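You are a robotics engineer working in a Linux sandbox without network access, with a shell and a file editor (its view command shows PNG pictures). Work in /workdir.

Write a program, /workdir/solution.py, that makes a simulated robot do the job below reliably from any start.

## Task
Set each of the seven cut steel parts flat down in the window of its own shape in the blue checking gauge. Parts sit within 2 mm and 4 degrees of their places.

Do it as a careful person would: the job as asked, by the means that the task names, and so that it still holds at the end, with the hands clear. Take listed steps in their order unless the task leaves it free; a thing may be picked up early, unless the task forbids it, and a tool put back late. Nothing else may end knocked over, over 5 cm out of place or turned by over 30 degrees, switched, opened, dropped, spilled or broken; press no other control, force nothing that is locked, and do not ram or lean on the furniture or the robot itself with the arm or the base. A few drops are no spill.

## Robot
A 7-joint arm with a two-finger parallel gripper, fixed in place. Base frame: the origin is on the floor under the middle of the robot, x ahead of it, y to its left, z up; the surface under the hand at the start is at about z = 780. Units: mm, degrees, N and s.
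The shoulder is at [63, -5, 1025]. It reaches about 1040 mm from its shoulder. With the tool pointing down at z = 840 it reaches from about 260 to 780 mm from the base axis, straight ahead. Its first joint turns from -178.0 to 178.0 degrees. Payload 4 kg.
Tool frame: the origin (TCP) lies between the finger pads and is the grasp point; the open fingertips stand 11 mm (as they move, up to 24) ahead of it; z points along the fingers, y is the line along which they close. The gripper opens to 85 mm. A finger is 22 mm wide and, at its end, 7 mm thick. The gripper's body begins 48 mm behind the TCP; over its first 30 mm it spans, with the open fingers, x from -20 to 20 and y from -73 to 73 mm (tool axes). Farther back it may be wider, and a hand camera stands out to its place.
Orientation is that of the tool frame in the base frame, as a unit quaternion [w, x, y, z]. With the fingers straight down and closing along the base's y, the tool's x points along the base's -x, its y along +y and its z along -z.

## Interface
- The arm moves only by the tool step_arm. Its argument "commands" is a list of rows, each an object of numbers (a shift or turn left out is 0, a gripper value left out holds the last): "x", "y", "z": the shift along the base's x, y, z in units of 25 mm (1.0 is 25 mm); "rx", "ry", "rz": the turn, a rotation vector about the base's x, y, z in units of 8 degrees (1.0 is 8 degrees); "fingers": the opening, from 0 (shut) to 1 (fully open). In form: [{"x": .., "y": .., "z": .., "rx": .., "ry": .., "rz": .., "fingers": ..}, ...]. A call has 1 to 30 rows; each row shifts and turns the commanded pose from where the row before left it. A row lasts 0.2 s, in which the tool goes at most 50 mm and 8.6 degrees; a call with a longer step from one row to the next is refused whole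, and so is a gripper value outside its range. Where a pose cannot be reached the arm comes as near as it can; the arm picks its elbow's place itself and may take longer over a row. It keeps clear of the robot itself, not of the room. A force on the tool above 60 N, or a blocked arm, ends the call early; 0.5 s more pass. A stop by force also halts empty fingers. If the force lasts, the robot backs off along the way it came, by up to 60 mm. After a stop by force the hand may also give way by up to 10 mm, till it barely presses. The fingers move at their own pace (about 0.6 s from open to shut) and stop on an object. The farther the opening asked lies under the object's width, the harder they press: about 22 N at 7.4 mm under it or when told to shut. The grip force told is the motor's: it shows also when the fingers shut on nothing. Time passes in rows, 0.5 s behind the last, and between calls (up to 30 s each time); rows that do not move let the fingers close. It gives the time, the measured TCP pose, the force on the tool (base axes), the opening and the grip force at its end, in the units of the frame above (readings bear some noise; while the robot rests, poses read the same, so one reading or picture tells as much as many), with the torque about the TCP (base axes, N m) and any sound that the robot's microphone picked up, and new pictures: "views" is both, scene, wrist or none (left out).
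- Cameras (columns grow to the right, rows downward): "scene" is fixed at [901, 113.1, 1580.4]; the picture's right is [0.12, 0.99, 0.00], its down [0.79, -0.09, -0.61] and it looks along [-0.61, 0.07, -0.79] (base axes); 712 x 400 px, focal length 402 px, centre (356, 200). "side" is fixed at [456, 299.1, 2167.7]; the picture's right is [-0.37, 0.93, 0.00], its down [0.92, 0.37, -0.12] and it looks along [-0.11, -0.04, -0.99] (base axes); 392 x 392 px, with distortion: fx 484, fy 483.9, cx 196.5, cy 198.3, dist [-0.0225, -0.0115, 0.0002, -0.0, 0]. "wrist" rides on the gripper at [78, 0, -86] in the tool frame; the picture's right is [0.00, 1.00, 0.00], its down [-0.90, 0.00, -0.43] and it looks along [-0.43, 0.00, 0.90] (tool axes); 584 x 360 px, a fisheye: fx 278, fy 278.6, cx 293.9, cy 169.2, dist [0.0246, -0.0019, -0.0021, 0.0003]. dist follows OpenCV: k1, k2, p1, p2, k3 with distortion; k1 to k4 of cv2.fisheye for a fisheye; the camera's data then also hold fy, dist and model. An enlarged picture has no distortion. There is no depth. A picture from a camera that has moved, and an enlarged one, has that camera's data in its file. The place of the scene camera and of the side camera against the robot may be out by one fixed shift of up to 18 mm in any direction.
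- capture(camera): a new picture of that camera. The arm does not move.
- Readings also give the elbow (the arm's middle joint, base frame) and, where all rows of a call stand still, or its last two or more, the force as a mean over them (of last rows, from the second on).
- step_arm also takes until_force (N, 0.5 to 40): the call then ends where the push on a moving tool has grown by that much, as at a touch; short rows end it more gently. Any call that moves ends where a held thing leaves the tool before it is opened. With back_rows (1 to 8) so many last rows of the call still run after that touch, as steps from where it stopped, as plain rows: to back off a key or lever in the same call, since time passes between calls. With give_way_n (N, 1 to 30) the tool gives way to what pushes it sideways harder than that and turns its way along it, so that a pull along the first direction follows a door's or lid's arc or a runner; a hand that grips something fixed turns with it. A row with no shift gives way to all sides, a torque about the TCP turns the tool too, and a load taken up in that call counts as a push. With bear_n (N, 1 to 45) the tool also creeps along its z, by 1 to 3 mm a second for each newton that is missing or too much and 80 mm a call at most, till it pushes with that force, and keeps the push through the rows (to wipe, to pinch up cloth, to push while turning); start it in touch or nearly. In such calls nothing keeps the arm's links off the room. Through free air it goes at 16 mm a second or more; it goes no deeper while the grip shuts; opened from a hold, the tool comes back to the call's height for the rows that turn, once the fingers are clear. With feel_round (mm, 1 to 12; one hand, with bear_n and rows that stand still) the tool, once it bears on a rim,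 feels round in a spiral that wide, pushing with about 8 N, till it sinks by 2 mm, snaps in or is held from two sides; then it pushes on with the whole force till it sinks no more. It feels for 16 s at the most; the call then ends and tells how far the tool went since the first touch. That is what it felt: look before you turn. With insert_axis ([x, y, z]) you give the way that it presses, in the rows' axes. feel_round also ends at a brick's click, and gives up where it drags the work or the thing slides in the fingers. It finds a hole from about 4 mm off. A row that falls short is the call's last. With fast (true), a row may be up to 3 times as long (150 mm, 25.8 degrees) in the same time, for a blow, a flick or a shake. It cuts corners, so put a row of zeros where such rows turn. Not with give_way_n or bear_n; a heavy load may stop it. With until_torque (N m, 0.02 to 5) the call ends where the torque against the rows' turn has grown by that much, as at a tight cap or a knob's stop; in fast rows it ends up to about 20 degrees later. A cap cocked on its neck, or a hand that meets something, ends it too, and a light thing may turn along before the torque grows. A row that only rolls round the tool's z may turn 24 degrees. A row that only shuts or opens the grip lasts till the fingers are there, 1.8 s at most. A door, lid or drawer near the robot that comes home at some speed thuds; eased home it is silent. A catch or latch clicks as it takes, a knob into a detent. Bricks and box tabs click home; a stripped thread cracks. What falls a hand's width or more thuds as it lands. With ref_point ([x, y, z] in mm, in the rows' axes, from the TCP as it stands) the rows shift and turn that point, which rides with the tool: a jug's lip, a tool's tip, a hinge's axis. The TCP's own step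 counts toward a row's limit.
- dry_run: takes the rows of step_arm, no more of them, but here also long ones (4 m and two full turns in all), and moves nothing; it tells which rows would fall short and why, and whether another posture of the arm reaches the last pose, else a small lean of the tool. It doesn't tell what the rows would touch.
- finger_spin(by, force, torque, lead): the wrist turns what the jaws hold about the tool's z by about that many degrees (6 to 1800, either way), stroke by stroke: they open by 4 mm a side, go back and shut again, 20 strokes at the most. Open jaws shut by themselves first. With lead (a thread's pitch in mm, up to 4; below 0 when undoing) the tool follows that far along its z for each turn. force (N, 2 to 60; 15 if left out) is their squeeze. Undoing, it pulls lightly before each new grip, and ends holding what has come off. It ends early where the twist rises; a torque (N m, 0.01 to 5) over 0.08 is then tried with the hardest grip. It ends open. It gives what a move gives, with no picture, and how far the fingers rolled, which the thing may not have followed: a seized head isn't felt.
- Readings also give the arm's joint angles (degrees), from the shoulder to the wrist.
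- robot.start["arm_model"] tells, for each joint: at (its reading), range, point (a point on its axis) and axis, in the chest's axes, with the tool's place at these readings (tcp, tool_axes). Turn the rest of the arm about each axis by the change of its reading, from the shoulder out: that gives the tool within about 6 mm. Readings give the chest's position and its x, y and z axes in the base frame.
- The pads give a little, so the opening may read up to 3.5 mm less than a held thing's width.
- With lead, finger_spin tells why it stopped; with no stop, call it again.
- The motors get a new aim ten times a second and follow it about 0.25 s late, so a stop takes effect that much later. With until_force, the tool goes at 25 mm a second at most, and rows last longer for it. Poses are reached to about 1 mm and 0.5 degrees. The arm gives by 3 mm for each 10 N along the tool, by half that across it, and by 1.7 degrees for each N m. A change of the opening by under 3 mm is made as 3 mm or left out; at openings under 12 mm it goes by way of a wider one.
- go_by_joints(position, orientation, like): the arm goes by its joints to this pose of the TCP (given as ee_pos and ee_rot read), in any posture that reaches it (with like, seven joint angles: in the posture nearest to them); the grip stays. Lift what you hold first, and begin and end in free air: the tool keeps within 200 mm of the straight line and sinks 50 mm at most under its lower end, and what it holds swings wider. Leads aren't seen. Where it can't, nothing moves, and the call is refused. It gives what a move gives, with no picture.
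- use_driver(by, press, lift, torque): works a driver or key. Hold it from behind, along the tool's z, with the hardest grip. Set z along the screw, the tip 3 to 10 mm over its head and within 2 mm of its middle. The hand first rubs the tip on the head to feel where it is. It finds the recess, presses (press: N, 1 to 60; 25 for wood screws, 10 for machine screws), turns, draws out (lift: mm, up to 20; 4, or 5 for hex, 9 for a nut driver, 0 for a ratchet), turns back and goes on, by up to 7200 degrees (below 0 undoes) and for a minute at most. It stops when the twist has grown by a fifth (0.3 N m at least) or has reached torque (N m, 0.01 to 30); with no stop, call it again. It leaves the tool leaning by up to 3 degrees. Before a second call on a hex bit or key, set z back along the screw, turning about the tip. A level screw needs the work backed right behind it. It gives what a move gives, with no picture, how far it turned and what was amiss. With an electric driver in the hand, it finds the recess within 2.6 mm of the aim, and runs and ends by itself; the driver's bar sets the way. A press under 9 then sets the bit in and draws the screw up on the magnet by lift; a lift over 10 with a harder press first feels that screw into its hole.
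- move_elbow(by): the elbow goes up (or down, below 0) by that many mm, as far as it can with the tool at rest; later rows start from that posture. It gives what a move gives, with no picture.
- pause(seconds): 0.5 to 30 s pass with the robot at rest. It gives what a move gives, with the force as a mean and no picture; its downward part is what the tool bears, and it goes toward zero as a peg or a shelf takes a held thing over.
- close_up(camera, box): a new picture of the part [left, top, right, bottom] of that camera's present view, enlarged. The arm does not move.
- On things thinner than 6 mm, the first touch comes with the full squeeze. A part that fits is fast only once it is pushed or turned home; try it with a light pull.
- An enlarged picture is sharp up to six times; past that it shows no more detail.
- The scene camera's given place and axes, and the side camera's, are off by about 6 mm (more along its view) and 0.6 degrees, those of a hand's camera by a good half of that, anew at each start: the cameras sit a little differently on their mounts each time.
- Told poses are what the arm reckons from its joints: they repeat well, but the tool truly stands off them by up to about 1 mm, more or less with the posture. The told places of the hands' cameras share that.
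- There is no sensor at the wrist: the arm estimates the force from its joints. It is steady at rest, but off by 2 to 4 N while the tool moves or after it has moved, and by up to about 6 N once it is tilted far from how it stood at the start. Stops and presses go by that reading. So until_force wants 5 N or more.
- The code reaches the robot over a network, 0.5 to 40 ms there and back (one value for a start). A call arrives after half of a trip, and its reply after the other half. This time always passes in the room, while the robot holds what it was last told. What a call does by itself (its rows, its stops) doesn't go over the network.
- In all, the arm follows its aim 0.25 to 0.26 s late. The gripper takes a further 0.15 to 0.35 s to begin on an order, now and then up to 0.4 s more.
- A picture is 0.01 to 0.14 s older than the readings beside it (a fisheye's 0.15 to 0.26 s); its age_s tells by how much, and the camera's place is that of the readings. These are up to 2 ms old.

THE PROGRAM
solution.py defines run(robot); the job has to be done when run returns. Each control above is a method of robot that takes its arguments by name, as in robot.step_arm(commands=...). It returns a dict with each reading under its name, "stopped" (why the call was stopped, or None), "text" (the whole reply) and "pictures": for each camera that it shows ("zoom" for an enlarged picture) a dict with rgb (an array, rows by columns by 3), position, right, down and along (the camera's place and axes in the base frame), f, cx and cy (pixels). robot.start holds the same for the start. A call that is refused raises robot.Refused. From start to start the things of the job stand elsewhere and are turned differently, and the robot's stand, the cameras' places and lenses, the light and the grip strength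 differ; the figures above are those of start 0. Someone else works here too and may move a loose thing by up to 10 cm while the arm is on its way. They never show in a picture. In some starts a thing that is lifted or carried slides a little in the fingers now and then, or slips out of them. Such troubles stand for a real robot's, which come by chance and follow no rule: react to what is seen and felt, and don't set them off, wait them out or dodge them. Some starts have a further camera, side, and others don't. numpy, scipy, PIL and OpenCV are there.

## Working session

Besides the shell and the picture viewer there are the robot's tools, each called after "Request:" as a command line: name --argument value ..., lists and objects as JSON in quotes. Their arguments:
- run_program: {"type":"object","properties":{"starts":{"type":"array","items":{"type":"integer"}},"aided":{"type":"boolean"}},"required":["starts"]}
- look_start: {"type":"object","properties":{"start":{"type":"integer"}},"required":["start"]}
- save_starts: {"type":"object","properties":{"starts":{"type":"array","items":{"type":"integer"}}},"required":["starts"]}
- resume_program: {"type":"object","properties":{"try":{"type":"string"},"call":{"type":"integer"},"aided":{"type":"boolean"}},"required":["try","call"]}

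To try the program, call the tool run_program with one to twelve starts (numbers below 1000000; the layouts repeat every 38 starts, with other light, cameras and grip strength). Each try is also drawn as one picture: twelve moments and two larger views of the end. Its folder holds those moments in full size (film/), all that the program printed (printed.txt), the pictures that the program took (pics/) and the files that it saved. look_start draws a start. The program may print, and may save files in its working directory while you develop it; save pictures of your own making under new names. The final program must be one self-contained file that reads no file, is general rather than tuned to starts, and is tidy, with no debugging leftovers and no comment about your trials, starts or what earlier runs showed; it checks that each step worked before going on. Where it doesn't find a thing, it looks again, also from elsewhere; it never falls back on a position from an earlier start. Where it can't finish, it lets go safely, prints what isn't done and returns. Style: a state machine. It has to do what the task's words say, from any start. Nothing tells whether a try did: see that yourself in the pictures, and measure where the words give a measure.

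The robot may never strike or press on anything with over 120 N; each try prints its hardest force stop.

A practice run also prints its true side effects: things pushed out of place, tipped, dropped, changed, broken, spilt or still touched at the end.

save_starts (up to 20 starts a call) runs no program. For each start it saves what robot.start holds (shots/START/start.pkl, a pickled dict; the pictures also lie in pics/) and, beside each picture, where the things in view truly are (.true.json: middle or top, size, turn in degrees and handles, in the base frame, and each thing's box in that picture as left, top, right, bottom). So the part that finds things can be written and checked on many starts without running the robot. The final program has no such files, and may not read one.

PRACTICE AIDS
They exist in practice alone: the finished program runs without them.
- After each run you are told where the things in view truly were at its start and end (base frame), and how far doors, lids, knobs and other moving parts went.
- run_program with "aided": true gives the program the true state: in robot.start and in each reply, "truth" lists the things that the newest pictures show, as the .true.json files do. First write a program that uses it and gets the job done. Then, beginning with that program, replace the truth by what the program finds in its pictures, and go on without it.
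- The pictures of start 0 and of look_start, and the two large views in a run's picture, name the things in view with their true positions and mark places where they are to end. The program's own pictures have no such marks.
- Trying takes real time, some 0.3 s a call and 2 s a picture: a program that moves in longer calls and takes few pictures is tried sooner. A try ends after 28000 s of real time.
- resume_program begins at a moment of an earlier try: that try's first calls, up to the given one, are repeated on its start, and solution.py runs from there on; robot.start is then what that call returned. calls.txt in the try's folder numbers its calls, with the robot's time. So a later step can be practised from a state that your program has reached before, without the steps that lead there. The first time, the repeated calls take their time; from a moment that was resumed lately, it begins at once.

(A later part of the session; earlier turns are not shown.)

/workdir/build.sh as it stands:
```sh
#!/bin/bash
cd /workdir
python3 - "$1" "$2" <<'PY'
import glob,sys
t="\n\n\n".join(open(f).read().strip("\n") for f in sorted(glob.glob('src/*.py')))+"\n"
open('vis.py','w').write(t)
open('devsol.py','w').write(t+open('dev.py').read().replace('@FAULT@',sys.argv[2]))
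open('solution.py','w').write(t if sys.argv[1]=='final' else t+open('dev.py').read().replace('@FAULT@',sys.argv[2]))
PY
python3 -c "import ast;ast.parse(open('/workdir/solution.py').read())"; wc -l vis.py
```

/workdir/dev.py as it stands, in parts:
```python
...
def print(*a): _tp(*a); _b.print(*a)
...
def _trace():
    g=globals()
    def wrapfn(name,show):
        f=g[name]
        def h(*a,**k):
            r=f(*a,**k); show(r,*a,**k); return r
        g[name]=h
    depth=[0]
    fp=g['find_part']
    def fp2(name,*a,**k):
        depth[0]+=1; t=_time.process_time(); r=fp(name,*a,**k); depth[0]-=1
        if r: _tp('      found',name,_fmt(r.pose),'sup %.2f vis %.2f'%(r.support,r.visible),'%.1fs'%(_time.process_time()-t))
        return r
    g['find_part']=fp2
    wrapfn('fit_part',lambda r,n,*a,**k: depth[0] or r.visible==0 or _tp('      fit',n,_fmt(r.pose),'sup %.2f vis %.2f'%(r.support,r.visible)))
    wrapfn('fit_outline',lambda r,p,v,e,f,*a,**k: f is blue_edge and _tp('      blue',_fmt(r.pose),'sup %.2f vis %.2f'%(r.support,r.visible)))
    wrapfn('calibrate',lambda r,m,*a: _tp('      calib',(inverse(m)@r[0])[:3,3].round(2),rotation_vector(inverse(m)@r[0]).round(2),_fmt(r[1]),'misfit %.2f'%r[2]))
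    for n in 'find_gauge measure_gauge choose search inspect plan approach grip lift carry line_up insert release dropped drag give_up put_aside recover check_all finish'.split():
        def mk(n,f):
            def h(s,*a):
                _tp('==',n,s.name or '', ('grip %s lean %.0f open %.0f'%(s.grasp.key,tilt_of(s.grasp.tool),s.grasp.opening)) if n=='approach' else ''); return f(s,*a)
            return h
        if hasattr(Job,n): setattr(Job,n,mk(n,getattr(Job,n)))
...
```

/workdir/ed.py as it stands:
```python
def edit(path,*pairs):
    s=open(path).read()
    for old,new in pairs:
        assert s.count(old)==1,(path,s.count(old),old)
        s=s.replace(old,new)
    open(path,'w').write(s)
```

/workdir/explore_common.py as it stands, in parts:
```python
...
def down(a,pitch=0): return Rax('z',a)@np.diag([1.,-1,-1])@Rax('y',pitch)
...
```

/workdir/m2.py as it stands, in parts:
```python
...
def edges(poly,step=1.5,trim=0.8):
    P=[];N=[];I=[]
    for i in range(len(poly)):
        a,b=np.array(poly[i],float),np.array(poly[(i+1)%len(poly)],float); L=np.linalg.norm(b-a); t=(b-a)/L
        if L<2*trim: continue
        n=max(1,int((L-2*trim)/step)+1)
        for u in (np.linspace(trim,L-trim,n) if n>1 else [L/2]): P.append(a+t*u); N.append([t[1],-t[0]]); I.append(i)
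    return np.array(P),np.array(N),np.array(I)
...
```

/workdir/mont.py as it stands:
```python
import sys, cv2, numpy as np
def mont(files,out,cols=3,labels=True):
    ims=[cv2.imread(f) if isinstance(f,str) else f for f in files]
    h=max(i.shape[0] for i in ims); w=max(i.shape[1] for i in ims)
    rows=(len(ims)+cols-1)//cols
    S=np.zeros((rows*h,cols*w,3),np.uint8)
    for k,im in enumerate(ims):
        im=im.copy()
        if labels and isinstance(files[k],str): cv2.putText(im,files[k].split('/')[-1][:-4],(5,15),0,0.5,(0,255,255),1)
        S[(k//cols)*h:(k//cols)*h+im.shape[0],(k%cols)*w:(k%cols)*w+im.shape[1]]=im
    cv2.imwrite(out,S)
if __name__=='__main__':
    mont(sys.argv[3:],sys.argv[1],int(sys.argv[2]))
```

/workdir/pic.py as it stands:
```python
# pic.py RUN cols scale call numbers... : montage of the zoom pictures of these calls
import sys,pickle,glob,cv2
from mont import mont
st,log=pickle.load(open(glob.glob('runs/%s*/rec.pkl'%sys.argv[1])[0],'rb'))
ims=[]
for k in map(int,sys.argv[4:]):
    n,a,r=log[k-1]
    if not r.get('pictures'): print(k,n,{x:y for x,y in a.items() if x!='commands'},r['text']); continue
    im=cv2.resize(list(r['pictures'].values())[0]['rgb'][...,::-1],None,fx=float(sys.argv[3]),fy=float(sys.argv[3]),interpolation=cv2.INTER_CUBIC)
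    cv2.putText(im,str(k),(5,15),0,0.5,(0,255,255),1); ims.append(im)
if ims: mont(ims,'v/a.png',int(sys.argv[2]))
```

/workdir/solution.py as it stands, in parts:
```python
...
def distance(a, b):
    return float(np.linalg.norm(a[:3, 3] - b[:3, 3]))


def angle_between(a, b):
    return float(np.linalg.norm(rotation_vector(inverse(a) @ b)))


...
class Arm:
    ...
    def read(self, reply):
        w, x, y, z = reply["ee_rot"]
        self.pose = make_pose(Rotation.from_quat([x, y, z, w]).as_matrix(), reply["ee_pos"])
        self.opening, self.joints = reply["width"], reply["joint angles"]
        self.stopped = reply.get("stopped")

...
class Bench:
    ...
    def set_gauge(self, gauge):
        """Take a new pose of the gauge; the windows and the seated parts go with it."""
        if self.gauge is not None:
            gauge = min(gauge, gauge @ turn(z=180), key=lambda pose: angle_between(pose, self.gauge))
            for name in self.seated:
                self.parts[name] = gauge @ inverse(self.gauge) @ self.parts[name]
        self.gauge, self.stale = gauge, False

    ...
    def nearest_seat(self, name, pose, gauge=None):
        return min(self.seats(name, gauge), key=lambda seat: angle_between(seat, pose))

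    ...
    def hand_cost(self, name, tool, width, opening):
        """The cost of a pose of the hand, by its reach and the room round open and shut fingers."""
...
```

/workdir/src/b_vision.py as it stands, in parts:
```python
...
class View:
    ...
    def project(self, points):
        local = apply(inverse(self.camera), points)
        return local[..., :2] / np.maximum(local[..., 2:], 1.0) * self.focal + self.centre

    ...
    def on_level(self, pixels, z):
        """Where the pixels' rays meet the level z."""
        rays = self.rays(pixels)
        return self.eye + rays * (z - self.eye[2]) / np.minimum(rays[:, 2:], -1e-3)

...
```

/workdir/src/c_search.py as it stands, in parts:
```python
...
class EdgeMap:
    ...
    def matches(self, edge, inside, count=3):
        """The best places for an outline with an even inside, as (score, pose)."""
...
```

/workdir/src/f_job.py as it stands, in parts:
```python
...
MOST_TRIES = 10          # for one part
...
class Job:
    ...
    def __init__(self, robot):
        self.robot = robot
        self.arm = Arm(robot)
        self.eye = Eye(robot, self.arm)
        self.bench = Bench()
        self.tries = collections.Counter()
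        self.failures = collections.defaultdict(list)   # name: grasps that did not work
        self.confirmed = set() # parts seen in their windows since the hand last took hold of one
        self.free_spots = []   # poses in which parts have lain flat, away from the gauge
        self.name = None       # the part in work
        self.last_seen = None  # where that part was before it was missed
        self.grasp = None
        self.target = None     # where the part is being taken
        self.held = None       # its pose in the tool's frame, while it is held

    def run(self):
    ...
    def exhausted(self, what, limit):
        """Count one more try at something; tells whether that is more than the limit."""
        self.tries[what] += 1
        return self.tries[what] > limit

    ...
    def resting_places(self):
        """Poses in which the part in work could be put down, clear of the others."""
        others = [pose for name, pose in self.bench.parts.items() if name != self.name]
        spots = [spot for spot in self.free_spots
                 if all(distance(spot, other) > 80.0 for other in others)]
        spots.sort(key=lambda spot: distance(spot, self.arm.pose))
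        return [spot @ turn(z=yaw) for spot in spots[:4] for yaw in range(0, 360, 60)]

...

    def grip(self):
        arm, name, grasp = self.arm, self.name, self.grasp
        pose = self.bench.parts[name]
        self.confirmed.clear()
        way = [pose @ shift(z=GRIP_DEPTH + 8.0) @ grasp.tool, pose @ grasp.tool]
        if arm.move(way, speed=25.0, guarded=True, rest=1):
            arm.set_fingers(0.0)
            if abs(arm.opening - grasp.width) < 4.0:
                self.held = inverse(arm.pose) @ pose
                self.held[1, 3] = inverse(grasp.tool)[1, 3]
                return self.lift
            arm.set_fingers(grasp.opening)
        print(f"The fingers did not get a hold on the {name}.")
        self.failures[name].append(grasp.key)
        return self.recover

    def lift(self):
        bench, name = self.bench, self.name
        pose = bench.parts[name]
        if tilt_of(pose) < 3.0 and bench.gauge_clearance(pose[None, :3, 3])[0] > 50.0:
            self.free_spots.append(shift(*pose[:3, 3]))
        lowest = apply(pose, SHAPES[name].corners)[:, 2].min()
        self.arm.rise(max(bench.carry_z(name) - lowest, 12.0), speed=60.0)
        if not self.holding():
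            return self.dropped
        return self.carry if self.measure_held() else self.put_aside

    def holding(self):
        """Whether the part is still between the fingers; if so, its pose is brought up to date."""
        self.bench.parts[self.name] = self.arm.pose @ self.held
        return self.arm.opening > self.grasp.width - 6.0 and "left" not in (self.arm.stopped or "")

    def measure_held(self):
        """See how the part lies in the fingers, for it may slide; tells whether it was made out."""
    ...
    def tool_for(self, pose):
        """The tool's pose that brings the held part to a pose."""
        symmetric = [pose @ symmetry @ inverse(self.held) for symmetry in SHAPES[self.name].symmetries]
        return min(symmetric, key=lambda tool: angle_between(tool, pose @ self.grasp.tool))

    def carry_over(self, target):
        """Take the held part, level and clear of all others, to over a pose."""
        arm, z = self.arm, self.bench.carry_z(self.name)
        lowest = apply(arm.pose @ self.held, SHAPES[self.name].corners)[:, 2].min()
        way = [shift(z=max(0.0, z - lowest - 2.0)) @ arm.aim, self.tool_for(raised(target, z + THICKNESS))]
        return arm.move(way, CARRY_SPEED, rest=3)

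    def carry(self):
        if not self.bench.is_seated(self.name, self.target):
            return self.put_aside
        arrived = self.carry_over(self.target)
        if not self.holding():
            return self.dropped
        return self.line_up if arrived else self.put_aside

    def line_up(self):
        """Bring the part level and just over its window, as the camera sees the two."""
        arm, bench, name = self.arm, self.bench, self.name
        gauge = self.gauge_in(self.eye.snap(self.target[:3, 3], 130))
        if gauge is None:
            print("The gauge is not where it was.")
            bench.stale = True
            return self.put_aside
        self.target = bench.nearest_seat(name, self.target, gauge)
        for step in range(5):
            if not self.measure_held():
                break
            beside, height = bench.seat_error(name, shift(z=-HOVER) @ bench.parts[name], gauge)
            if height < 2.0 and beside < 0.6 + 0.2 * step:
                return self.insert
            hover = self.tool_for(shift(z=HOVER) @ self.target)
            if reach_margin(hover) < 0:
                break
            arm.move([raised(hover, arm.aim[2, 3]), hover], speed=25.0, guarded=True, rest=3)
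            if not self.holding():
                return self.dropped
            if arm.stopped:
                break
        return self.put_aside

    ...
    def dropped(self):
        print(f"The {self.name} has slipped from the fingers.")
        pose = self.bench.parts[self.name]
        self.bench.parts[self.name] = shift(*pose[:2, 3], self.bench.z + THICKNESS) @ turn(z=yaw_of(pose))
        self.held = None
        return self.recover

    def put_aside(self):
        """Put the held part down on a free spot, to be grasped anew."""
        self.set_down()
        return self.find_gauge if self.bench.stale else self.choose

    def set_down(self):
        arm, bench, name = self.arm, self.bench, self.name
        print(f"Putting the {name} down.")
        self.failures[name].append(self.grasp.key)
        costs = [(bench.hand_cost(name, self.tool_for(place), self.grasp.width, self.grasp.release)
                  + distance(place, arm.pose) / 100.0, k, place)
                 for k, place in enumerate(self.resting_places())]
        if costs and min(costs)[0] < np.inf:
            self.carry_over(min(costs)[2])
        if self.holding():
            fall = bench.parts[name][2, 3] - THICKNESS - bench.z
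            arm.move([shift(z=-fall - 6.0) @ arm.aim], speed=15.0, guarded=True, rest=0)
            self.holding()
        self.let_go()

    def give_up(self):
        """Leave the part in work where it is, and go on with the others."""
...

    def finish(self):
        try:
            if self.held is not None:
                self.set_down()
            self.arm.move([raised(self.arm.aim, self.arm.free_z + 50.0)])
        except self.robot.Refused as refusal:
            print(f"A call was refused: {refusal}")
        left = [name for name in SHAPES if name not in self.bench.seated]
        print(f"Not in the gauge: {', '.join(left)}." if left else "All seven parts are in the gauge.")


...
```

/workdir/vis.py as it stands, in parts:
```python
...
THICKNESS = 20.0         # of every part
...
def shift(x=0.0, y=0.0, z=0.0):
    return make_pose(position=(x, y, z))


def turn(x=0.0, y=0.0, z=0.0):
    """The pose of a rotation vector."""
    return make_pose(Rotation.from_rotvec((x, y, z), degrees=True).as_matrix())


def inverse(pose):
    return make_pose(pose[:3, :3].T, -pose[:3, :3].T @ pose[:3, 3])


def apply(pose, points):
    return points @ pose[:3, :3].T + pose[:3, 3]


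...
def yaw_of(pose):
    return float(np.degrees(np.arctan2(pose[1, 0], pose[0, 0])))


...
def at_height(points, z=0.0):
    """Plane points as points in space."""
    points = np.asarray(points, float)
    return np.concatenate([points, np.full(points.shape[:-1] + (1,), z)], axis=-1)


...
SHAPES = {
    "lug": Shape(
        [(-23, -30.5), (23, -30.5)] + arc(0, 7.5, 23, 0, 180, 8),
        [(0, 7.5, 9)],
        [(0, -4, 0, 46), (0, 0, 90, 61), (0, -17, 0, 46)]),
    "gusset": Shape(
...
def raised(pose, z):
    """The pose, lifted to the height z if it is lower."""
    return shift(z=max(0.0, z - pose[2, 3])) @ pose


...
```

```bash
cd /workdir && echo "### 69"; awk '/INJECT shallow/{p=1} p{print; n++} n>45{exit}' runs/014_start69/trace.txt | cut -c1-190; echo "### 70"; grep -n -B14 -A22 'has slipped' runs/014_start70/trace.txt | cut -c1-190; echo "### 70 gusset"; awk '/== search gusset/{p=1} p{print; n++} n>40{exit}' runs/014_start70/trace.txt | cut -c1-190
```

```text
### 69
   INJECT shallow
== approach fork grip ((0, 16, 0, 46), 0) lean 6 open 60
   #165 step_arm n=24 t=282 pos [266.3, 673.9, 880.7] j [76, 63, 18, 33, -20, 83, -147] w 60.5 F [-0.9, -0.3, 0.2] 
   #166 step_arm n=9 t=284 pos [266.8, 673.5, 855.3] j [76, 64, 18, 36, -20, 79, -146] w 60.5 F [-0.7, 0.4, -0.9] 
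   #167 close_up
      fit fork (263.3 689.8 805.4 yaw -171.2 tilt 0.1) sup 1.00 vis 1.00
== grip fork 
   #168 step_arm n=8 t=286 pos [266.4, 671.8, 823.0] j [77, 63, 17, 44, -20, 70, -144] w 60.5 F [-1.6, 0.2, -0.6] 
   #169 step_arm n=5 t=288 pos [266.3, 671.3, 823.8] j [77, 62, 18, 45, -20, 70, -144] w 46.1 F [-0.6, 0.3, -0.1] 
== lift fork 
   #170 step_arm n=6 t=290 pos [265.9, 671.8, 865.4] j [77, 61, 18, 41, -19, 75, -145] w 46.1 F [-1.2, 0.0, -4.6] 
   #171 close_up
      fit fork (261.9 695.4 847.4 yaw -170.8 tilt 1.6) sup 0.27 vis 1.00
      fit fork (264.0 692.0 849.8 yaw -178.1 tilt 9.4) sup 0.26 vis 0.96
      fit fork (263.0 695.1 843.7 yaw -173.2 tilt 7.3) sup 0.22 vis 1.00
      fit fork (263.4 685.2 846.7 yaw -170.3 tilt 1.6) sup 0.30 vis 1.00
      fit fork (263.4 685.3 846.6 yaw -170.3 tilt 1.4) sup 0.30 vis 1.00
      fit fork (261.3 695.7 849.1 yaw -168.7 tilt 6.1) sup 0.28 vis 1.00
      fit fork (261.6 695.9 849.5 yaw -168.6 tilt 7.5) sup 0.30 vis 1.00
      fit fork (262.8 693.4 844.6 yaw -172.8 tilt 7.9) sup 0.22 vis 0.99
      fit fork (262.8 694.2 844.3 yaw -172.6 tilt 7.1) sup 0.24 vis 1.00
      fit fork (263.2 685.2 846.9 yaw -170.0 tilt 2.3) sup 0.28 vis 1.00
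      fit fork (265.3 674.6 847.1 yaw -170.8 tilt 8.1) sup 0.47 vis 1.00
      fit fork (260.3 691.0 852.0 yaw -159.4 tilt 14.9) sup 0.25 vis 0.94
      fit fork (261.0 694.3 844.1 yaw -167.7 tilt 6.9) sup 0.24 vis 1.00
      fit fork (260.8 694.4 852.8 yaw -163.4 tilt 14.6) sup 0.23 vis 0.96
      fit fork (263.0 688.3 850.6 yaw -168.7 tilt 13.2) sup 0.28 vis 1.00
      fit fork (266.2 672.1 854.9 yaw -176.5 tilt 21.3) sup 0.41 vis 1.00
      fit fork (263.5 687.0 850.9 yaw -169.4 tilt 14.0) sup 0.23 vis 1.00
      fit fork (260.6 693.6 853.8 yaw -162.1 tilt 16.1) sup 0.26 vis 0.95
      fit fork (260.3 693.3 853.7 yaw -160.6 tilt 16.0) sup 0.28 vis 0.95
      fit fork (260.9 694.2 844.5 yaw -167.2 tilt 6.7) sup 0.24 vis 1.00
      fit fork (261.0 690.8 840.2 yaw -166.4 tilt 18.7) sup 0.26 vis 0.95
      fit fork (265.4 674.0 846.8 yaw -170.7 tilt 4.8) sup 0.46 vis 1.00
      fit fork (265.4 674.0 846.8 yaw -170.7 tilt 4.8) sup 0.45 vis 1.00
      fit fork (263.5 691.3 844.6 yaw -174.2 tilt 12.4) sup 0.25 vis 0.97
      fit fork (261.3 694.7 844.5 yaw -168.3 tilt 8.1) sup 0.22 vis 1.00
      fit fork (264.8 686.3 857.6 yaw -165.7 tilt 24.4) sup 0.23 vis 0.96
      fit fork (265.8 671.6 856.9 yaw -162.9 tilt 30.5) sup 0.43 vis 0.99
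      fit fork (265.9 671.3 857.4 yaw -162.3 tilt 30.7) sup 0.43 vis 0.99
      fit fork (264.7 682.6 850.2 yaw -170.6 tilt 22.2) sup 0.34 vis 1.00
      fit fork (260.3 693.1 853.9 yaw -160.7 tilt 15.8) sup 0.28 vis 0.95
      fit fork (260.4 693.0 853.9 yaw -160.8 tilt 15.7) sup 0.26 vis 0.93
== put_aside fork 
Putting the fork down.
   #172 step_arm n=25 t=297 pos [310.1, 592.5, 865.5] j [65, 60, -9, 42, 10, 84, 19] w 46.1 F [-2.6, 0.2, -3.7] 
### 70
86-   #31 step_arm n=6 t=63 pos [467.7, 100.4, 880.4] j [32, 29, 28, 105, -20, 53, 37] w 60.5 F [-1.6, -0.3, -2.6] 
87-   #32 step_arm n=10 t=66 pos [467.5, 100.2, 846.9] j [30, 32, 26, 107, -22, 48, 39] w 60.5 F [0.1, -0.6, -1.0] 
88-   #33 close_up
89-      fit lug (462.6 99.8 805.6 yaw 120.0 tilt 0.2) sup 0.99 vis 1.00
90-== grip lug 
91-   #34 step_arm n=8 t=68 pos [465.7, 101.8, 815.4] j [32, 35, 26, 110, -23, 40, 38] w 60.5 F [-2.3, 0.0, -0.9] 
92-   #35 step_arm n=5 t=70 pos [466.0, 101.3, 815.5] j [32, 35, 26, 110, -23, 40, 38] w 45.9 F [-2.5, -1.0, -0.6] 
93-== lift lug 
94-   #36 step_arm n=6 t=72 pos [466.1, 101.9, 860.6] j [34, 30, 28, 108, -19, 47, 34] w 45.9 F [-1.7, -0.1, -5.3] 
95-   #37 close_up
96-      fit lug (462.7 100.2 850.8 yaw 120.0 tilt 0.1) sup 0.95 vis 1.00
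97-== carry lug 
98-   #38 step_arm n=24 t=75 pos [356.1, 344.9, 860.6] j [66, 33, 25, 101, -18, 50, 7] w 30.8 F [-1.3, -1.2, -1.8] stopped in row 14: the held thing left the tool; the commanded pose is now 
99-== dropped lug 
100:The lug has slipped from the fingers.
101-== recover lug 
102-   #39 step_arm n=4 t=76 pos [355.8, 344.5, 881.0] j [66, 31, 25, 100, -16, 53, 6] w 0.0 F [-1.4, 0.3, -2.2] 
103-== choose lug 
104-== inspect lug 
105-   #40 step_arm n=5 t=78 pos [333.5, 322.0, 886.8] j [66, 27, 23, 106, -14, 50, 13] w 85.1 F [-1.1, 2.2, -1.2] 
106-   #41 close_up
107-      fit lug (352.9 341.6 799.5 yaw 139.0 tilt 4.6) sup 0.18 vis 1.00
108-      found lug (377.2 292.7 821.0 yaw 127.5 tilt 0.8) sup 0.93 vis 1.00 0.1s
109-== plan lug 
110-== approach lug grip ((0, -4, 0, 46), 180) lean 0 open 60
111-   #42 step_arm n=5 t=80 pos [380.1, 294.1, 880.9] j [60, 29, 25, 104, -17, 50, 11] w 60.5 F [-2.3, 0.0, -1.7] 
112-   #43 step_arm n=7 t=82 pos [380.4, 294.8, 862.3] j [59, 31, 24, 105, -18, 47, 12] w 60.5 F [-1.6, -0.1, -1.0] 
113-   #44 close_up
114-      fit lug (377.1 292.1 819.6 yaw 127.5 tilt 0.1) sup 0.98 vis 1.00
115-== grip lug 
116-   #45 step_arm n=8 t=84 pos [380.4, 294.0, 829.4] j [59, 34, 24, 107, -21, 43, 15] w 60.5 F [-1.2, 1.2, -0.3] 
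117-   #46 step_arm n=5 t=86 pos [380.0, 295.0, 829.8] j [60, 34, 25, 107, -20, 43, 14] w 45.9 F [-2.0, 0.2, 0.1] 
118-== lift lug 
119-   #47 step_arm n=5 t=88 pos [380.3, 294.5, 860.6] j [61, 31, 26, 105, -18, 48, 12] w 45.9 F [-2.3, 1.5, -7.0] 
120-   #48 close_up
121-      fit lug (376.9 292.1 850.6 yaw 127.5 tilt 0.0) sup 0.95 vis 1.00
122-== carry lug 
### 70 gusset
== search gusset 
   #202 step_arm n=14 t=364 pos [184.6, 470.3, 1003.0] j [67, 17, -10, 97, 5, 52, -4] w 85.1 F [-0.5, -0.5, -0.4] 
   #203 close_up
      found gusset (51.2 534.0 808.0 yaw -25.2 tilt 0.7) sup 1.00 vis 1.00 0.1s
== inspect gusset 
   #204 step_arm n=8 t=367 pos [50.0, 504.0, 893.8] j [83, 36, -13, 87, 9, 59, -7] w 85.1 F [-1.2, 0.0, -1.8] 
   #205 close_up
      fit gusset (49.5 534.5 807.7 yaw -24.9 tilt 1.9) sup 0.94 vis 1.00
== plan gusset 
   INJECT other grip
== approach gusset grip ((-16, 0, 90, 60), 0) lean 0 open 74
   #206 step_arm n=12 t=370 pos [33.6, 540.8, 880.7] j [78, 43, -28, 80, 24, 62, 44] w 74.5 F [-1.2, -1.4, -1.4] 
   #207 step_arm n=10 t=372 pos [34.1, 540.9, 846.7] j [79, 45, -27, 82, 25, 58, 43] w 74.5 F [-2.3, -0.6, 0.5] 
   #208 close_up
      fit gusset (49.6 533.5 805.5 yaw -25.2 tilt 0.2) sup 1.00 vis 1.00
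== grip gusset 
   #209 step_arm n=8 t=375 pos [35.0, 539.9, 812.3] j [78, 49, -27, 83, 25, 54, 44] w 74.5 F [-0.8, 0.6, -0.2] 
   #210 step_arm n=5 t=377 pos [35.2, 539.9, 812.6] j [78, 49, -27, 84, 25, 54, 44] w 59.9 F [-2.1, 1.1, 0.5] 
== lift gusset 
   #211 step_arm n=6 t=378 pos [35.5, 539.6, 854.6] j [77, 45, -28, 82, 23, 59, 45] w 59.9 F [-1.3, 0.0, -4.2] 
   #212 close_up
      fit gusset (50.1 532.5 847.0 yaw -25.0 tilt 0.3) sup 0.97 vis 0.94
== carry gusset 
   #213 step_arm n=20 t=383 pos [337.3, 427.6, 854.7] j [43, 41, -24, 89, 20, 54, 62] w 59.9 F [-2.2, 0.2, -5.6] 
== line_up gusset 
   #214 close_up
      blue (335.7 363.8 799.1 yaw 134.8 tilt 0.1) sup 1.00 vis 0.30
   #215 close_up
      fit gusset (348.5 415.9 847.5 yaw -45.5 tilt 0.5) sup 0.93 vis 0.94
   #216 step_arm n=8 t=385 pos [337.6, 428.1, 835.1] j [43, 42, -24, 90, 21, 52, 62] w 59.9 F [-0.8, -0.6, -4.0] 
   #217 close_up
      fit gusset (348.8 416.6 828.1 yaw -44.9 tilt 0.6) sup 0.91 vis 0.93
== insert gusset 
   #218 step_arm n=11 t=388 pos [337.4, 427.6, 821.0] j [43, 44, -23, 91, 21, 50, 61] w 59.9 F [0.0, -0.7, -3.4] stopped in row 11: the force on the tool changed by as much as was asked; the
   #219 close_up
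      fit gusset (348.6 416.1 814.0 yaw -44.9 tilt 0.4) sup 0.94 vis 0.93
== release gusset 
   #220 step_arm n=5 t=390 pos [337.2, 427.6, 821.0] j [44, 43, -23, 91, 22, 49, 61] w 68.3 F [-0.8, -0.2, -0.8] 
   #221 step_arm n=7 t=392 pos [338.1, 427.6, 865.2] j [42, 40, -25, 89, 20, 55, 62] w 68.3 F [-0.4, -1.1, -1.7] 
   #222 close_up
      fit gusset (347.8 417.2 815.4 yaw -44.6 tilt 1.6) sup 0.91 vis 1.00
```

```bash
cd /workdir && for s in 69 70 71 73 75; do echo "### $s"; grep -B4 -A16 '== drag' runs/014_start$s/trace.txt | grep -v 'close_up\|== \(choose\|recover\)' | cut -c1-190; done
```

```text
### 69
      fit link (229.6 478.1 807.0 yaw -43.1 tilt 2.8) sup 0.96 vis 1.00
== plan link 
   INJECT part belief
   INJECT drag
== drag link 
   #52 step_arm n=6 t=94 pos [234.4, 483.3, 880.1] j [82, 37, 19, 87, -14, 58, -12] w 9.0 F [-1.7, 0.4, -1.1] 
   #53 step_arm n=17 t=97 pos [233.6, 483.1, 829.0] j [81, 42, 19, 90, -16, 51, -10] w 9.0 F [-1.8, -0.7, 0.8] stopped in row 16: the force on the tool changed by as much as was asked; the c
   #54 step_arm n=7 t=100 pos [254.5, 484.7, 828.9] j [79, 42, 18, 89, -16, 51, -8] w 7.7 F [-1.9, -1.7, 8.9] 
   #55 step_arm n=5 t=101 pos [254.1, 484.0, 874.5] j [79, 38, 19, 86, -14, 58, -9] w 8.0 F [-2.5, -0.2, -1.1] 
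== inspect link 
   #56 step_arm n=7 t=103 pos [218.9, 448.2, 889.4] j [79, 32, 13, 94, -8, 55, 7] w 85.1 F [-1.6, 0.6, -1.3] 
      fit gusset (155.7 571.1 805.2 yaw -5.7 tilt 0.5) sup 1.00 vis 0.48
      fit link (229.6 478.6 808.0 yaw -49.6 tilt 3.8) sup 0.16 vis 1.00
      found link (247.1 480.8 806.2 yaw -42.9 tilt 1.5) sup 0.96 vis 1.00 0.1s
== plan link 
== approach link grip ((0, 7, 0, 24), 0) lean 0 open 38
   #58 step_arm n=7 t=106 pos [251.8, 484.2, 879.5] j [80, 38, 20, 87, -14, 57, -9] w 38.1 F [-1.3, 0.2, -1.2] 
   #59 step_arm n=9 t=108 pos [251.1, 484.4, 850.4] j [80, 40, 19, 89, -15, 53, -8] w 38.1 F [-2.0, -0.7, -0.7] 
### 70
      fit fork (156.2 618.5 807.9 yaw -36.4 tilt 4.8) sup 0.93 vis 1.00
== plan fork 
   INJECT part belief
   INJECT drag
== drag fork 
   #61 step_arm n=7 t=106 pos [157.2, 619.3, 881.0] j [89, 52, 19, 57, -15, 74, -19] w 29.7 F [-2.5, 0.0, -0.9] 
   #62 step_arm n=17 t=110 pos [156.3, 619.7, 828.7] j [90, 55, 19, 61, -17, 67, -18] w 29.7 F [-1.4, 0.5, -0.9] stopped in row 17: the force on the tool changed by as much as was asked; the
   #63 step_arm n=7 t=111 pos [173.5, 632.9, 828.7] j [88, 57, 19, 56, -17, 69, -17] w 29.7 F [-2.3, 0.6, 9.3] 
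   #64 step_arm n=5 t=113 pos [174.0, 630.4, 871.9] j [87, 54, 19, 54, -16, 74, -18] w 29.7 F [-0.4, -0.3, -2.1] 
== inspect fork 
   #65 step_arm n=8 t=115 pos [150.2, 590.1, 893.4] j [87, 46, 12, 65, -10, 70, 6] w 85.1 F [-1.5, 1.5, -1.4] 
      fit tee (246.6 589.3 807.0 yaw 60.9 tilt 1.0) sup 0.93 vis 1.00
      fit link (134.2 452.6 810.5 yaw 156.1 tilt 7.7) sup 0.55 vis 1.00
      fit fork (163.8 620.0 809.5 yaw -38.2 tilt 6.1) sup 0.41 vis 1.00
      found fork (172.5 630.1 807.2 yaw -37.2 tilt 3.8) sup 0.93 vis 1.00 0.1s
== plan fork 
== approach fork grip ((0, 1, 0, 46), 0) lean 0 open 60
   #67 step_arm n=8 t=118 pos [174.5, 629.1, 880.9] j [86, 52, 18, 57, -19, 72, -16] w 60.5 F [-1.8, -0.1, -1.4] 
### 71
      fit fork (232.8 656.8 804.8 yaw 22.0 tilt 2.1) sup 0.97 vis 1.00
== plan fork 
   INJECT part belief
   INJECT drag
== drag fork 
   #50 step_arm n=9 t=90 pos [232.0, 657.0, 880.3] j [78, 61, 8, 36, -7, 83, 39] w 29.6 F [0.1, -0.7, -0.2] 
   #51 step_arm n=18 t=94 pos [232.2, 657.5, 828.0] j [78, 63, 8, 41, -7, 76, 40] w 29.6 F [-1.0, -0.4, 2.9] stopped in row 16: the force on the tool changed by as much as was asked; the com
   #52 step_arm n=7 t=96 pos [249.1, 658.8, 828.0] j [76, 64, 7, 39, -7, 77, 41] w 30.9 F [-5.4, -0.3, 10.1] 
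   #53 step_arm n=5 t=98 pos [252.5, 657.5, 873.6] j [76, 62, 7, 34, -6, 83, 41] w 29.6 F [-2.5, -0.6, 1.7] 
== inspect fork 
   #54 step_arm n=9 t=100 pos [222.3, 622.2, 879.5] j [80, 54, 13, 52, -11, 75, 6] w 85.3 F [-0.3, -0.5, 1.0] 
      fit gusset (128.1 578.0 802.3 yaw 53.1 tilt 1.2) sup 1.00 vis 0.52
      fit tee (345.4 611.0 807.3 yaw -64.6 tilt 0.9) sup 0.97 vis 0.47
      fit link (288.7 519.6 807.3 yaw 118.0 tilt 0.8) sup 0.98 vis 0.33
      fit fork (239.3 656.3 805.0 yaw 25.3 tilt 2.2) sup 0.97 vis 1.00
== plan fork 
== approach fork grip ((0, 1, 0, 46), 0) lean 0 open 60
   #56 step_arm n=10 t=104 pos [239.3, 658.8, 879.6] j [75, 65, 5, 27, -5, 90, 42] w 60.1 F [-1.5, 0.8, 2.3] 
### 73
      fit link (206.7 435.8 806.5 yaw -47.3 tilt 2.5) sup 0.94 vis 1.00
== plan link 
   INJECT part belief
   INJECT drag
== drag link 
   #50 step_arm n=7 t=83 pos [211.6, 440.2, 880.4] j [93, 34, 34, 98, -23, 55, -8] w 8.8 F [1.9, 1.6, 1.0] 
   #51 step_arm n=17 t=87 pos [212.2, 440.4, 829.1] j [92, 39, 32, 101, -27, 48, -4] w 8.8 F [0.9, 1.7, 2.5] stopped in row 16: the force on the tool changed by as much as was asked; the com
   #52 step_arm n=7 t=88 pos [226.8, 450.5, 828.9] j [89, 40, 32, 98, -27, 50, -4] w 8.5 F [-4.4, -1.5, 10.8] 
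   #53 step_arm n=5 t=90 pos [229.8, 451.1, 875.1] j [90, 36, 33, 95, -23, 56, -6] w 8.8 F [4.0, 1.9, 0.5] 
== inspect link 
   #54 step_arm n=8 t=92 pos [193.3, 406.0, 884.6] j [91, 28, 28, 105, -16, 51, 16] w 84.8 F [1.6, 2.7, 1.4] 
      fit gusset (152.3 490.4 804.8 yaw 103.9 tilt 0.4) sup 1.00 vis 1.00
      fit link (207.3 434.6 809.6 yaw -50.2 tilt 3.7) sup 0.25 vis 1.00
      found link (219.8 444.1 805.1 yaw -47.1 tilt 0.9) sup 0.95 vis 1.00 0.1s
== plan link 
== approach link grip ((0, 7, 0, 24), 0) lean 0 open 38
   #56 step_arm n=7 t=95 pos [224.8, 448.0, 879.9] j [91, 35, 33, 96, -23, 55, -6] w 38.0 F [1.7, 1.5, 1.2] 
   #57 step_arm n=10 t=97 pos [224.6, 447.7, 849.0] j [91, 38, 33, 98, -25, 51, -4] w 38.0 F [3.5, 1.7, 0.3] 
### 75
      fit fork (211.0 621.3 804.6 yaw -35.8 tilt 1.8) sup 0.98 vis 1.00
== plan fork 
   INJECT part belief
   INJECT drag
== drag fork 
   #63 step_arm n=6 t=110 pos [211.1, 621.7, 878.6] j [84, 54, 21, 53, -17, 75, -13] w 30.1 F [-1.8, 0.7, 1.5] 
   #64 step_arm n=18 t=114 pos [211.2, 621.9, 828.3] j [85, 57, 21, 57, -18, 69, -12] w 30.1 F [-1.3, -1.9, 0.5] stopped in row 17: the force on the tool changed by as much as was asked; the
   #65 step_arm n=7 t=116 pos [230.3, 624.7, 828.1] j [83, 58, 20, 55, -18, 70, -11] w 30.4 F [-4.9, -2.9, 10.7] 
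   #66 step_arm n=5 t=117 pos [231.5, 622.6, 872.0] j [82, 55, 20, 52, -17, 75, -11] w 30.1 F [-0.7, -1.1, 1.1] 
== inspect fork 
   #67 step_arm n=7 t=119 pos [206.0, 589.5, 882.7] j [83, 48, 15, 63, -12, 70, 8] w 85.1 F [-0.3, -2.1, -3.2] 
      fit gusset (128.7 529.2 806.1 yaw 10.4 tilt 1.5) sup 0.99 vis 0.63
      fit tee (270.8 565.2 807.2 yaw -48.6 tilt 1.6) sup 0.96 vis 1.00
      fit link (201.3 488.0 805.3 yaw 126.6 tilt 0.8) sup 0.98 vis 1.00
      fit fork (210.4 624.5 806.7 yaw -32.1 tilt 1.7) sup 0.20 vis 1.00
      found fork (227.9 623.5 805.1 yaw -36.0 tilt 2.7) sup 0.93 vis 1.00 0.1s
== plan fork 
== approach fork grip ((0, 1, 0, 46), 0) lean 0 open 60
```

```bash
cd /workdir && python3 pic.py 014_start69 3 0.7 167 171 && awk '/Putting the fork down/{p=1} p{print; n++} n>45{exit}' runs/014_start69/trace.txt | cut -c1-170
```

```text
Putting the fork down.
   #172 step_arm n=25 t=297 pos [310.1, 592.5, 865.5] j [65, 60, -9, 42, 10, 84, 19] w 46.1 F [-2.6, 0.2, -3.7] 
   #173 step_arm n=18 t=298 pos [309.9, 593.8, 861.2] j [65, 61, -9, 41, 10, 84, 19] w 46.1 F [-1.9, -0.9, -3.6] stopped in row 5: the force on the tool changed by as muc
   #174 step_arm n=5 t=300 pos [310.2, 592.5, 862.1] j [65, 60, -9, 42, 10, 84, 19] w 54.7 F [-2.4, -0.7, 0.1] 
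   #175 step_arm n=7 t=302 pos [310.1, 592.4, 907.1] j [66, 59, -9, 36, 10, 90, 19] w 54.7 F [-2.2, 0.3, 0.4] 
== choose fork 
== inspect fork 
   #176 step_arm n=7 t=304 pos [297.5, 544.9, 925.5] j [63, 44, -6, 63, 5, 73, -3] w 85.1 F [-3.2, 1.2, -1.5] 
   #177 close_up
      fit fork (311.0 577.5 842.1 yaw 7.4 tilt 1.7) sup 0.09 vis 1.00
      found fork (308.1 612.6 807.8 yaw 0.4 tilt 10.4) sup 0.97 vis 1.00 0.1s
== plan fork 
== approach fork grip ((0, 16, 0, 46), 0) lean 12 open 60
   #178 step_arm n=7 t=306 pos [309.1, 633.6, 880.6] j [64, 61, -12, 38, 8, 81, 19] w 60.5 F [-1.8, 0.2, -0.4] 
   #179 step_arm n=10 t=309 pos [309.0, 633.6, 848.4] j [64, 62, -12, 41, 8, 77, 19] w 60.5 F [-1.4, -0.2, -1.2] 
   #180 close_up
      fit fork (308.1 611.5 805.4 yaw 0.1 tilt 0.1) sup 0.99 vis 1.00
== grip fork 
   #181 step_arm n=8 t=311 pos [308.4, 625.1, 817.2] j [60, 55, -13, 65, 8, 50, 20] w 60.5 F [-2.4, -0.4, 0.2] 
   #182 step_arm n=5 t=313 pos [308.2, 625.2, 817.3] j [60, 55, -13, 65, 8, 50, 20] w 46.1 F [-2.8, -1.0, 0.2] 
== lift fork 
   #183 step_arm n=6 t=315 pos [308.2, 624.5, 859.2] j [60, 52, -14, 63, 7, 55, 20] w 46.1 F [-2.5, 0.5, -4.0] 
   #184 close_up
      fit fork (308.2 610.8 847.3 yaw 0.1 tilt 0.3) sup 0.95 vis 0.94
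== carry fork 
   #185 step_arm n=21 t=320 pos [558.5, 367.7, 859.2] j [33, 44, -4, 79, 0, 46, 10] w 46.1 F [-2.3, -0.4, -2.9] 
== line_up fork 
   #186 close_up
      blue (442.2 399.7 799.3 yaw 135.1 tilt 0.0) sup 1.00 vis 0.19
   #187 close_up
      fit fork (548.8 358.0 847.3 yaw -44.9 tilt 0.2) sup 0.94 vis 0.94
   #188 step_arm n=8 t=322 pos [558.3, 367.6, 840.4] j [33, 45, -4, 80, 0, 43, 10] w 46.1 F [-1.8, -0.4, -4.1] 
   #189 close_up
      fit fork (548.6 357.9 828.5 yaw -44.9 tilt 0.2) sup 0.94 vis 0.94
== insert fork 
   #190 step_arm n=11 t=325 pos [559.0, 367.9, 825.2] j [33, 46, -4, 81, 0, 41, 10] w 46.1 F [-2.8, -0.7, -3.1] stopped in row 11: the force on the tool changed by as muc
   #191 close_up
      fit fork (549.3 358.2 813.3 yaw -44.8 tilt 0.1) sup 0.95 vis 0.93
== release fork 
   #192 step_arm n=5 t=327 pos [559.0, 367.9, 825.2] j [33, 46, -4, 81, 0, 41, 10] w 53.8 F [-2.8, -0.5, -0.5] 
   #193 step_arm n=7 t=329 pos [559.0, 367.8, 870.1] j [33, 43, -4, 78, 0, 47, 10] w 53.8 F [-2.5, 0.7, -0.4] 
   #194 close_up
      fit fork (549.3 358.3 813.0 yaw -44.9 tilt 0.7) sup 0.98 vis 1.00
The fork is in its window.
== choose fork 
== inspect flange 
```

View /workdir/v/a.png

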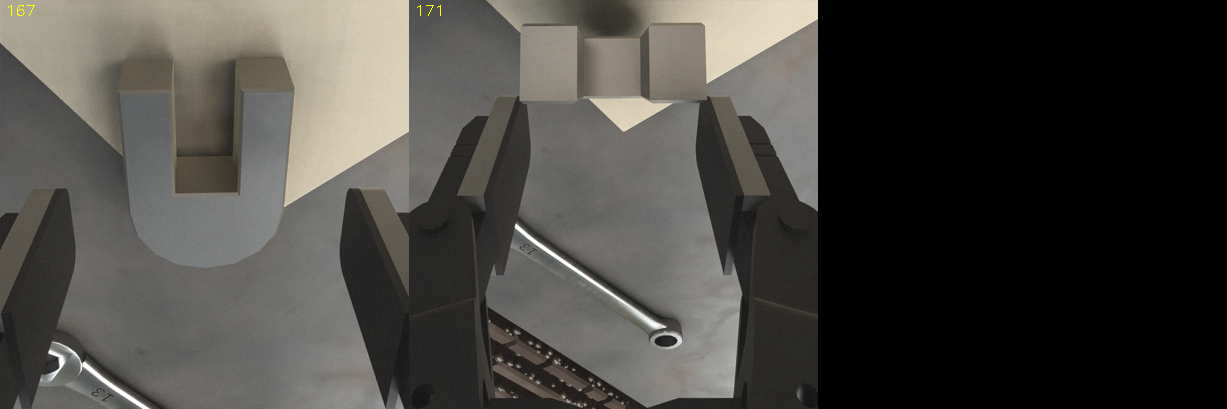

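```bash
cd /workdir && cat > e1.py <<'EOF'
from ed import edit
edit('src/f_job.py',
('''        self.confirmed = set() # parts seen in their windows since the hand last took hold of one
        self.free_spots = []   # poses in which parts have lain flat, away from the gauge
        self.name = None       # the part in work
        self.last_seen = None  # where that part was before it was missed
        self.grasp = None
        self.target = None     # where the part is being taken
        self.held = None       # its pose in the tool's frame, while it is held
''','''        self.confirmed = set()   # parts seen in their windows since the hand last touched a part
        self.free_spots = []     # poses in which parts have lain flat, away from the gauge
        self.name = None         # the part in work
        self.last_seen = None    # where that part was before it was missed
        self.grasp = None
        self.target = None       # where the part is being taken
        self.held = None         # its pose in the tool's frame, while it is held
'''),
('''        return self.carry if self.measure_held() else self.put_aside
''','''        return self.carry if self.measure_held() else self.put_back
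'''),
('''        self.target = bench.nearest_seat(name, self.target, gauge)
''','''        if distance(gauge, bench.gauge) > 1.5 or angle_between(gauge, bench.gauge) > 0.5:
            bench.set_gauge(gauge)
        self.target = bench.nearest_seat(name, self.target, gauge)
'''),
('''    def put_aside(self):
        """Put the held part down on a free spot, to be grasped anew."""
        self.set_down()
        return self.find_gauge if self.bench.stale else self.choose

    def set_down(self):
        arm, bench, name = self.arm, self.bench, self.name
        print(f"Putting the {name} down.")
        self.failures[name].append(self.grasp.key)
        costs = [(bench.hand_cost(name, self.tool_for(place), self.grasp.width, self.grasp.release)
                  + distance(place, arm.pose) / 100.0, k, place)
                 for k, place in enumerate(self.resting_places())]
        if costs and min(costs)[0] < np.inf:
            self.carry_over(min(costs)[2])
        if self.holding():
''','''    def put_aside(self):
        """Take the held part to a free spot and put it down there."""
        arm, bench, name, grasp = self.arm, self.bench, self.name, self.grasp
        costs = [(bench.hand_cost(name, self.tool_for(place), grasp.width, grasp.release)
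                  + distance(place, arm.pose) / 100.0, k, place)
                 for k, place in enumerate(self.resting_places())]
        if costs and min(costs)[0] < np.inf:
            self.carry_over(min(costs)[2])
        return self.put_down

    def put_down(self):
        """Put the held part straight down, to be grasped anew."""
        self.failures[self.name].append(self.grasp.key)
        self.lower_and_let_go()
        return self.find_gauge if self.bench.stale else self.choose

    def lower_and_let_go(self):
        arm, bench, name = self.arm, self.bench, self.name
        print(f"Putting the {name} down.")
        if self.holding():
'''),
('self.put_back','self.put_down'),
('''                self.set_down()
            self.arm.move''','''                self.lower_and_let_go()
            self.arm.move'''),
)
EOF
python3 e1.py; sed -i "s/put_aside recover check_all/put_aside put_down recover check_all/" dev.py; ./build.sh final; awk 'length>100{print FILENAME":"FNR": "$0}' src/*.py; python3 -m pyflakes solution.py 2>&1 | head; python3 - <<'EOF'
import re,ast
t=open('/workdir/solution.py').read()
tree=ast.parse(t)
names=set()
for n in ast.walk(tree):
    if isinstance(n,(ast.FunctionDef,ast.ClassDef)): names.add(n.name)
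    if isinstance(n,ast.Name) and isinstance(n.ctx,ast.Store): names.add(n.id)
    if isinstance(n,ast.Attribute) and isinstance(n.ctx,ast.Store): names.add(n.attr)
    if isinstance(n,ast.arg): names.add(n.arg)
    if isinstance(n,(ast.Import,ast.ImportFrom)):
        for a in n.names: names.add(a.asname or a.name)
print([n for n in names if len(re.findall(r'\b'+n+r'\b',t))<2])
EOF
```

```text
1334 vis.py
src/b_vision.py:140:     """A fitted pose, the share of the visible outline that bears it out, and how much is visible."""
src/c_search.py:55:             found.append((float(scores[k, row, column]), self.plane @ shift(x, y) @ turn(z=yaws[k])))
src/c_search.py:64:     matches = [match for edges in maps for match in edges.matches(shape.face_edge, shape.face_inside)]
src/e_grasp.py:47:             gauge = min(gauge, gauge @ turn(z=180), key=lambda pose: angle_between(pose, self.gauge))
src/e_grasp.py:87:         behind = view.on_level(view.project(apply(pose, at_height(shape.outline))), self.gauge[2, 3])
src/f_job.py:70:         """View the plate from several sides, to learn its pose and the camera's place on the hand."""
src/f_job.py:108:         """The gauge's pose as this view shows it, free of the arm's errors; None if it is not there."""
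src/f_job.py:125:         left = [name for name in SHAPES if name not in bench.seated and self.tries[name] < MOST_TRIES]
src/f_job.py:140:         """Update the poses of the loose parts round a point; tells whether the part in work is there.
src/f_job.py:164:         """Look for the part in work: where it was last, then beside the gauge and over the bench."""
src/f_job.py:171:             points = [self.last_seen] + sorted(points, key=lambda p: np.linalg.norm(p - self.last_seen))
src/f_job.py:302:         symmetric = [pose @ symmetry @ inverse(self.held) for symmetry in SHAPES[self.name].symmetries]
src/f_job.py:309:         way = [shift(z=max(0.0, z - lowest - 2.0)) @ arm.aim, self.tool_for(raised(target, z + THICKNESS))]
src/f_job.py:365:         return self.put_aside if self.exhausted(("insert", name, self.tries[name]), 1) else self.line_up
src/f_job.py:396:         self.bench.parts[self.name] = shift(*pose[:2, 3], self.bench.z + THICKNESS) @ turn(z=yaw_of(pose))
src/f_job.py:463:         print(f"Not in the gauge: {', '.join(left)}." if left else "All seven parts are in the gauge.")
python3.13: No module named pyflakes
[]
```

```bash
cd /workdir && cat > e2.py <<'EOF'
from ed import edit
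edit('src/b_vision.py',
('"""A fitted pose, the share of the visible outline that bears it out, and how much is visible."""',
 '"""A fitted pose, the share of the visible outline that bears it out, and how much is seen."""'))
edit('src/c_search.py',
('''            found.append((float(scores[k, row, column]), self.plane @ shift(x, y) @ turn(z=yaws[k])))
''','''            pose = self.plane @ shift(x, y) @ turn(z=yaws[k])
            found.append((float(scores[k, row, column]), pose))
'''),
('''    matches = [match for edges in maps for match in edges.matches(shape.face_edge, shape.face_inside)]
''','''    matches = [match for edges in maps
               for match in edges.matches(shape.face_edge, shape.face_inside)]
'''))
edit('src/e_grasp.py',
('''            gauge = min(gauge, gauge @ turn(z=180), key=lambda pose: angle_between(pose, self.gauge))
''','''            if angle_between(gauge, self.gauge) > 90.0:
                gauge = gauge @ turn(z=180)
'''),
('''        behind = view.on_level(view.project(apply(pose, at_height(shape.outline))), self.gauge[2, 3])
''','''        pixels = view.project(apply(pose, at_height(shape.outline)))
        behind = view.on_level(pixels, self.gauge[2, 3])
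'''))
edit('src/f_job.py',
('"""View the plate from several sides, to learn its pose and the camera\'s place on the hand."""',
 '"""View the plate from several sides, to learn its pose and the camera\'s mounting."""'),
('"""The gauge\'s pose as this view shows it, free of the arm\'s errors; None if it is not there."""',
 '"""The gauge\'s pose as this view shows it, free of the arm\'s errors; None if it is gone."""'),
('''        left = [name for name in SHAPES if name not in bench.seated and self.tries[name] < MOST_TRIES]
''','''        left = [name for name in SHAPES
                if name not in bench.seated and self.tries[name] < MOST_TRIES]
'''),
('"""Update the poses of the loose parts round a point; tells whether the part in work is there.',
 '"""Update the loose parts round a point; tells whether the part in work is among them.'),
('"""Look for the part in work: where it was last, then beside the gauge and over the bench."""',
 '"""Look for the part in work: where it was last, then beside the gauge and farther out."""'),
('''            points = [self.last_seen] + sorted(points, key=lambda p: np.linalg.norm(p - self.last_seen))
''','''            points = sorted([self.last_seen, *points],
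                            key=lambda p: np.linalg.norm(p - self.last_seen))
'''),
('''        symmetric = [pose @ symmetry @ inverse(self.held) for symmetry in SHAPES[self.name].symmetries]
        return min(symmetric, key=''','''        tools = [pose @ symmetry @ inverse(self.held) for symmetry in SHAPES[self.name].symmetries]
        return min(tools, key='''),
('''        way = [shift(z=max(0.0, z - lowest - 2.0)) @ arm.aim, self.tool_for(raised(target, z + THICKNESS))]
''','''        way = [shift(z=max(0.0, z - lowest - 2.0)) @ arm.aim,
               self.tool_for(raised(target, z + THICKNESS))]
'''),
('''        return self.put_aside if self.exhausted(("insert", name, self.tries[name]), 1) else self.line_up
''','''        second_miss = self.exhausted(("insert", name, self.tries[name]), 1)
        return self.put_aside if second_miss else self.line_up
'''),
('''        print(f"The {self.name} has slipped from the fingers.")
        pose = self.bench.parts[self.name]
        self.bench.parts[self.name] = shift(*pose[:2, 3], self.bench.z + THICKNESS) @ turn(z=yaw_of(pose))
''','''        """Expect a part that has slipped out on the bench, under where it was last held."""
        bench, name = self.bench, self.name
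        print(f"The {name} has slipped from the fingers.")
        pose = bench.parts[name]
        bench.parts[name] = shift(*pose[:2, 3], bench.z + THICKNESS) @ turn(z=yaw_of(pose))
'''),
('''        print(f"Not in the gauge: {', '.join(left)}." if left else "All seven parts are in the gauge.")
''','''        print(f"Not in the gauge: {', '.join(left)}." if left else "All parts are in the gauge.")
'''),
('''    def grip(self):
''','''    def grip(self):
        """Go down round the part and shut the fingers; their opening has to be its width."""
'''),
('''    def lift(self):
''','''    def lift(self):
        """Raise the part over its neighbours, and see how it lies in the fingers."""
'''),
('''    def carry(self):
''','''    def carry(self):
        """Take the part to its window, unless the grasp only suits a free spot."""
'''),
('''    def finish(self):
''','''    def finish(self):
        """Take the empty hand clear of the work, and tell how it stands."""
'''),
)
EOF
python3 e2.py; ./build.sh dev misc; awk 'length>100{print FILENAME":"FNR": "$0}' src/*.py; cat sum.sh
```

```text
1348 vis.py
#!/bin/bash
# one line of events per run
for d in /workdir/runs/$1*; do echo "--- $(basename $d) $(tail -1 $d/trace.txt) joints:$(grep -c go_by_joints $d/trace.txt) feel:$(grep -c -E 'n=2 .*feel' $d/trace.txt)"; grep -E "^(The|Put|There|Not|A call|== (search|put_aside|find_gauge))|!!" $d/trace.txt | grep -v "is in its window" | tail -n +3 | cut -c1-140; done
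```

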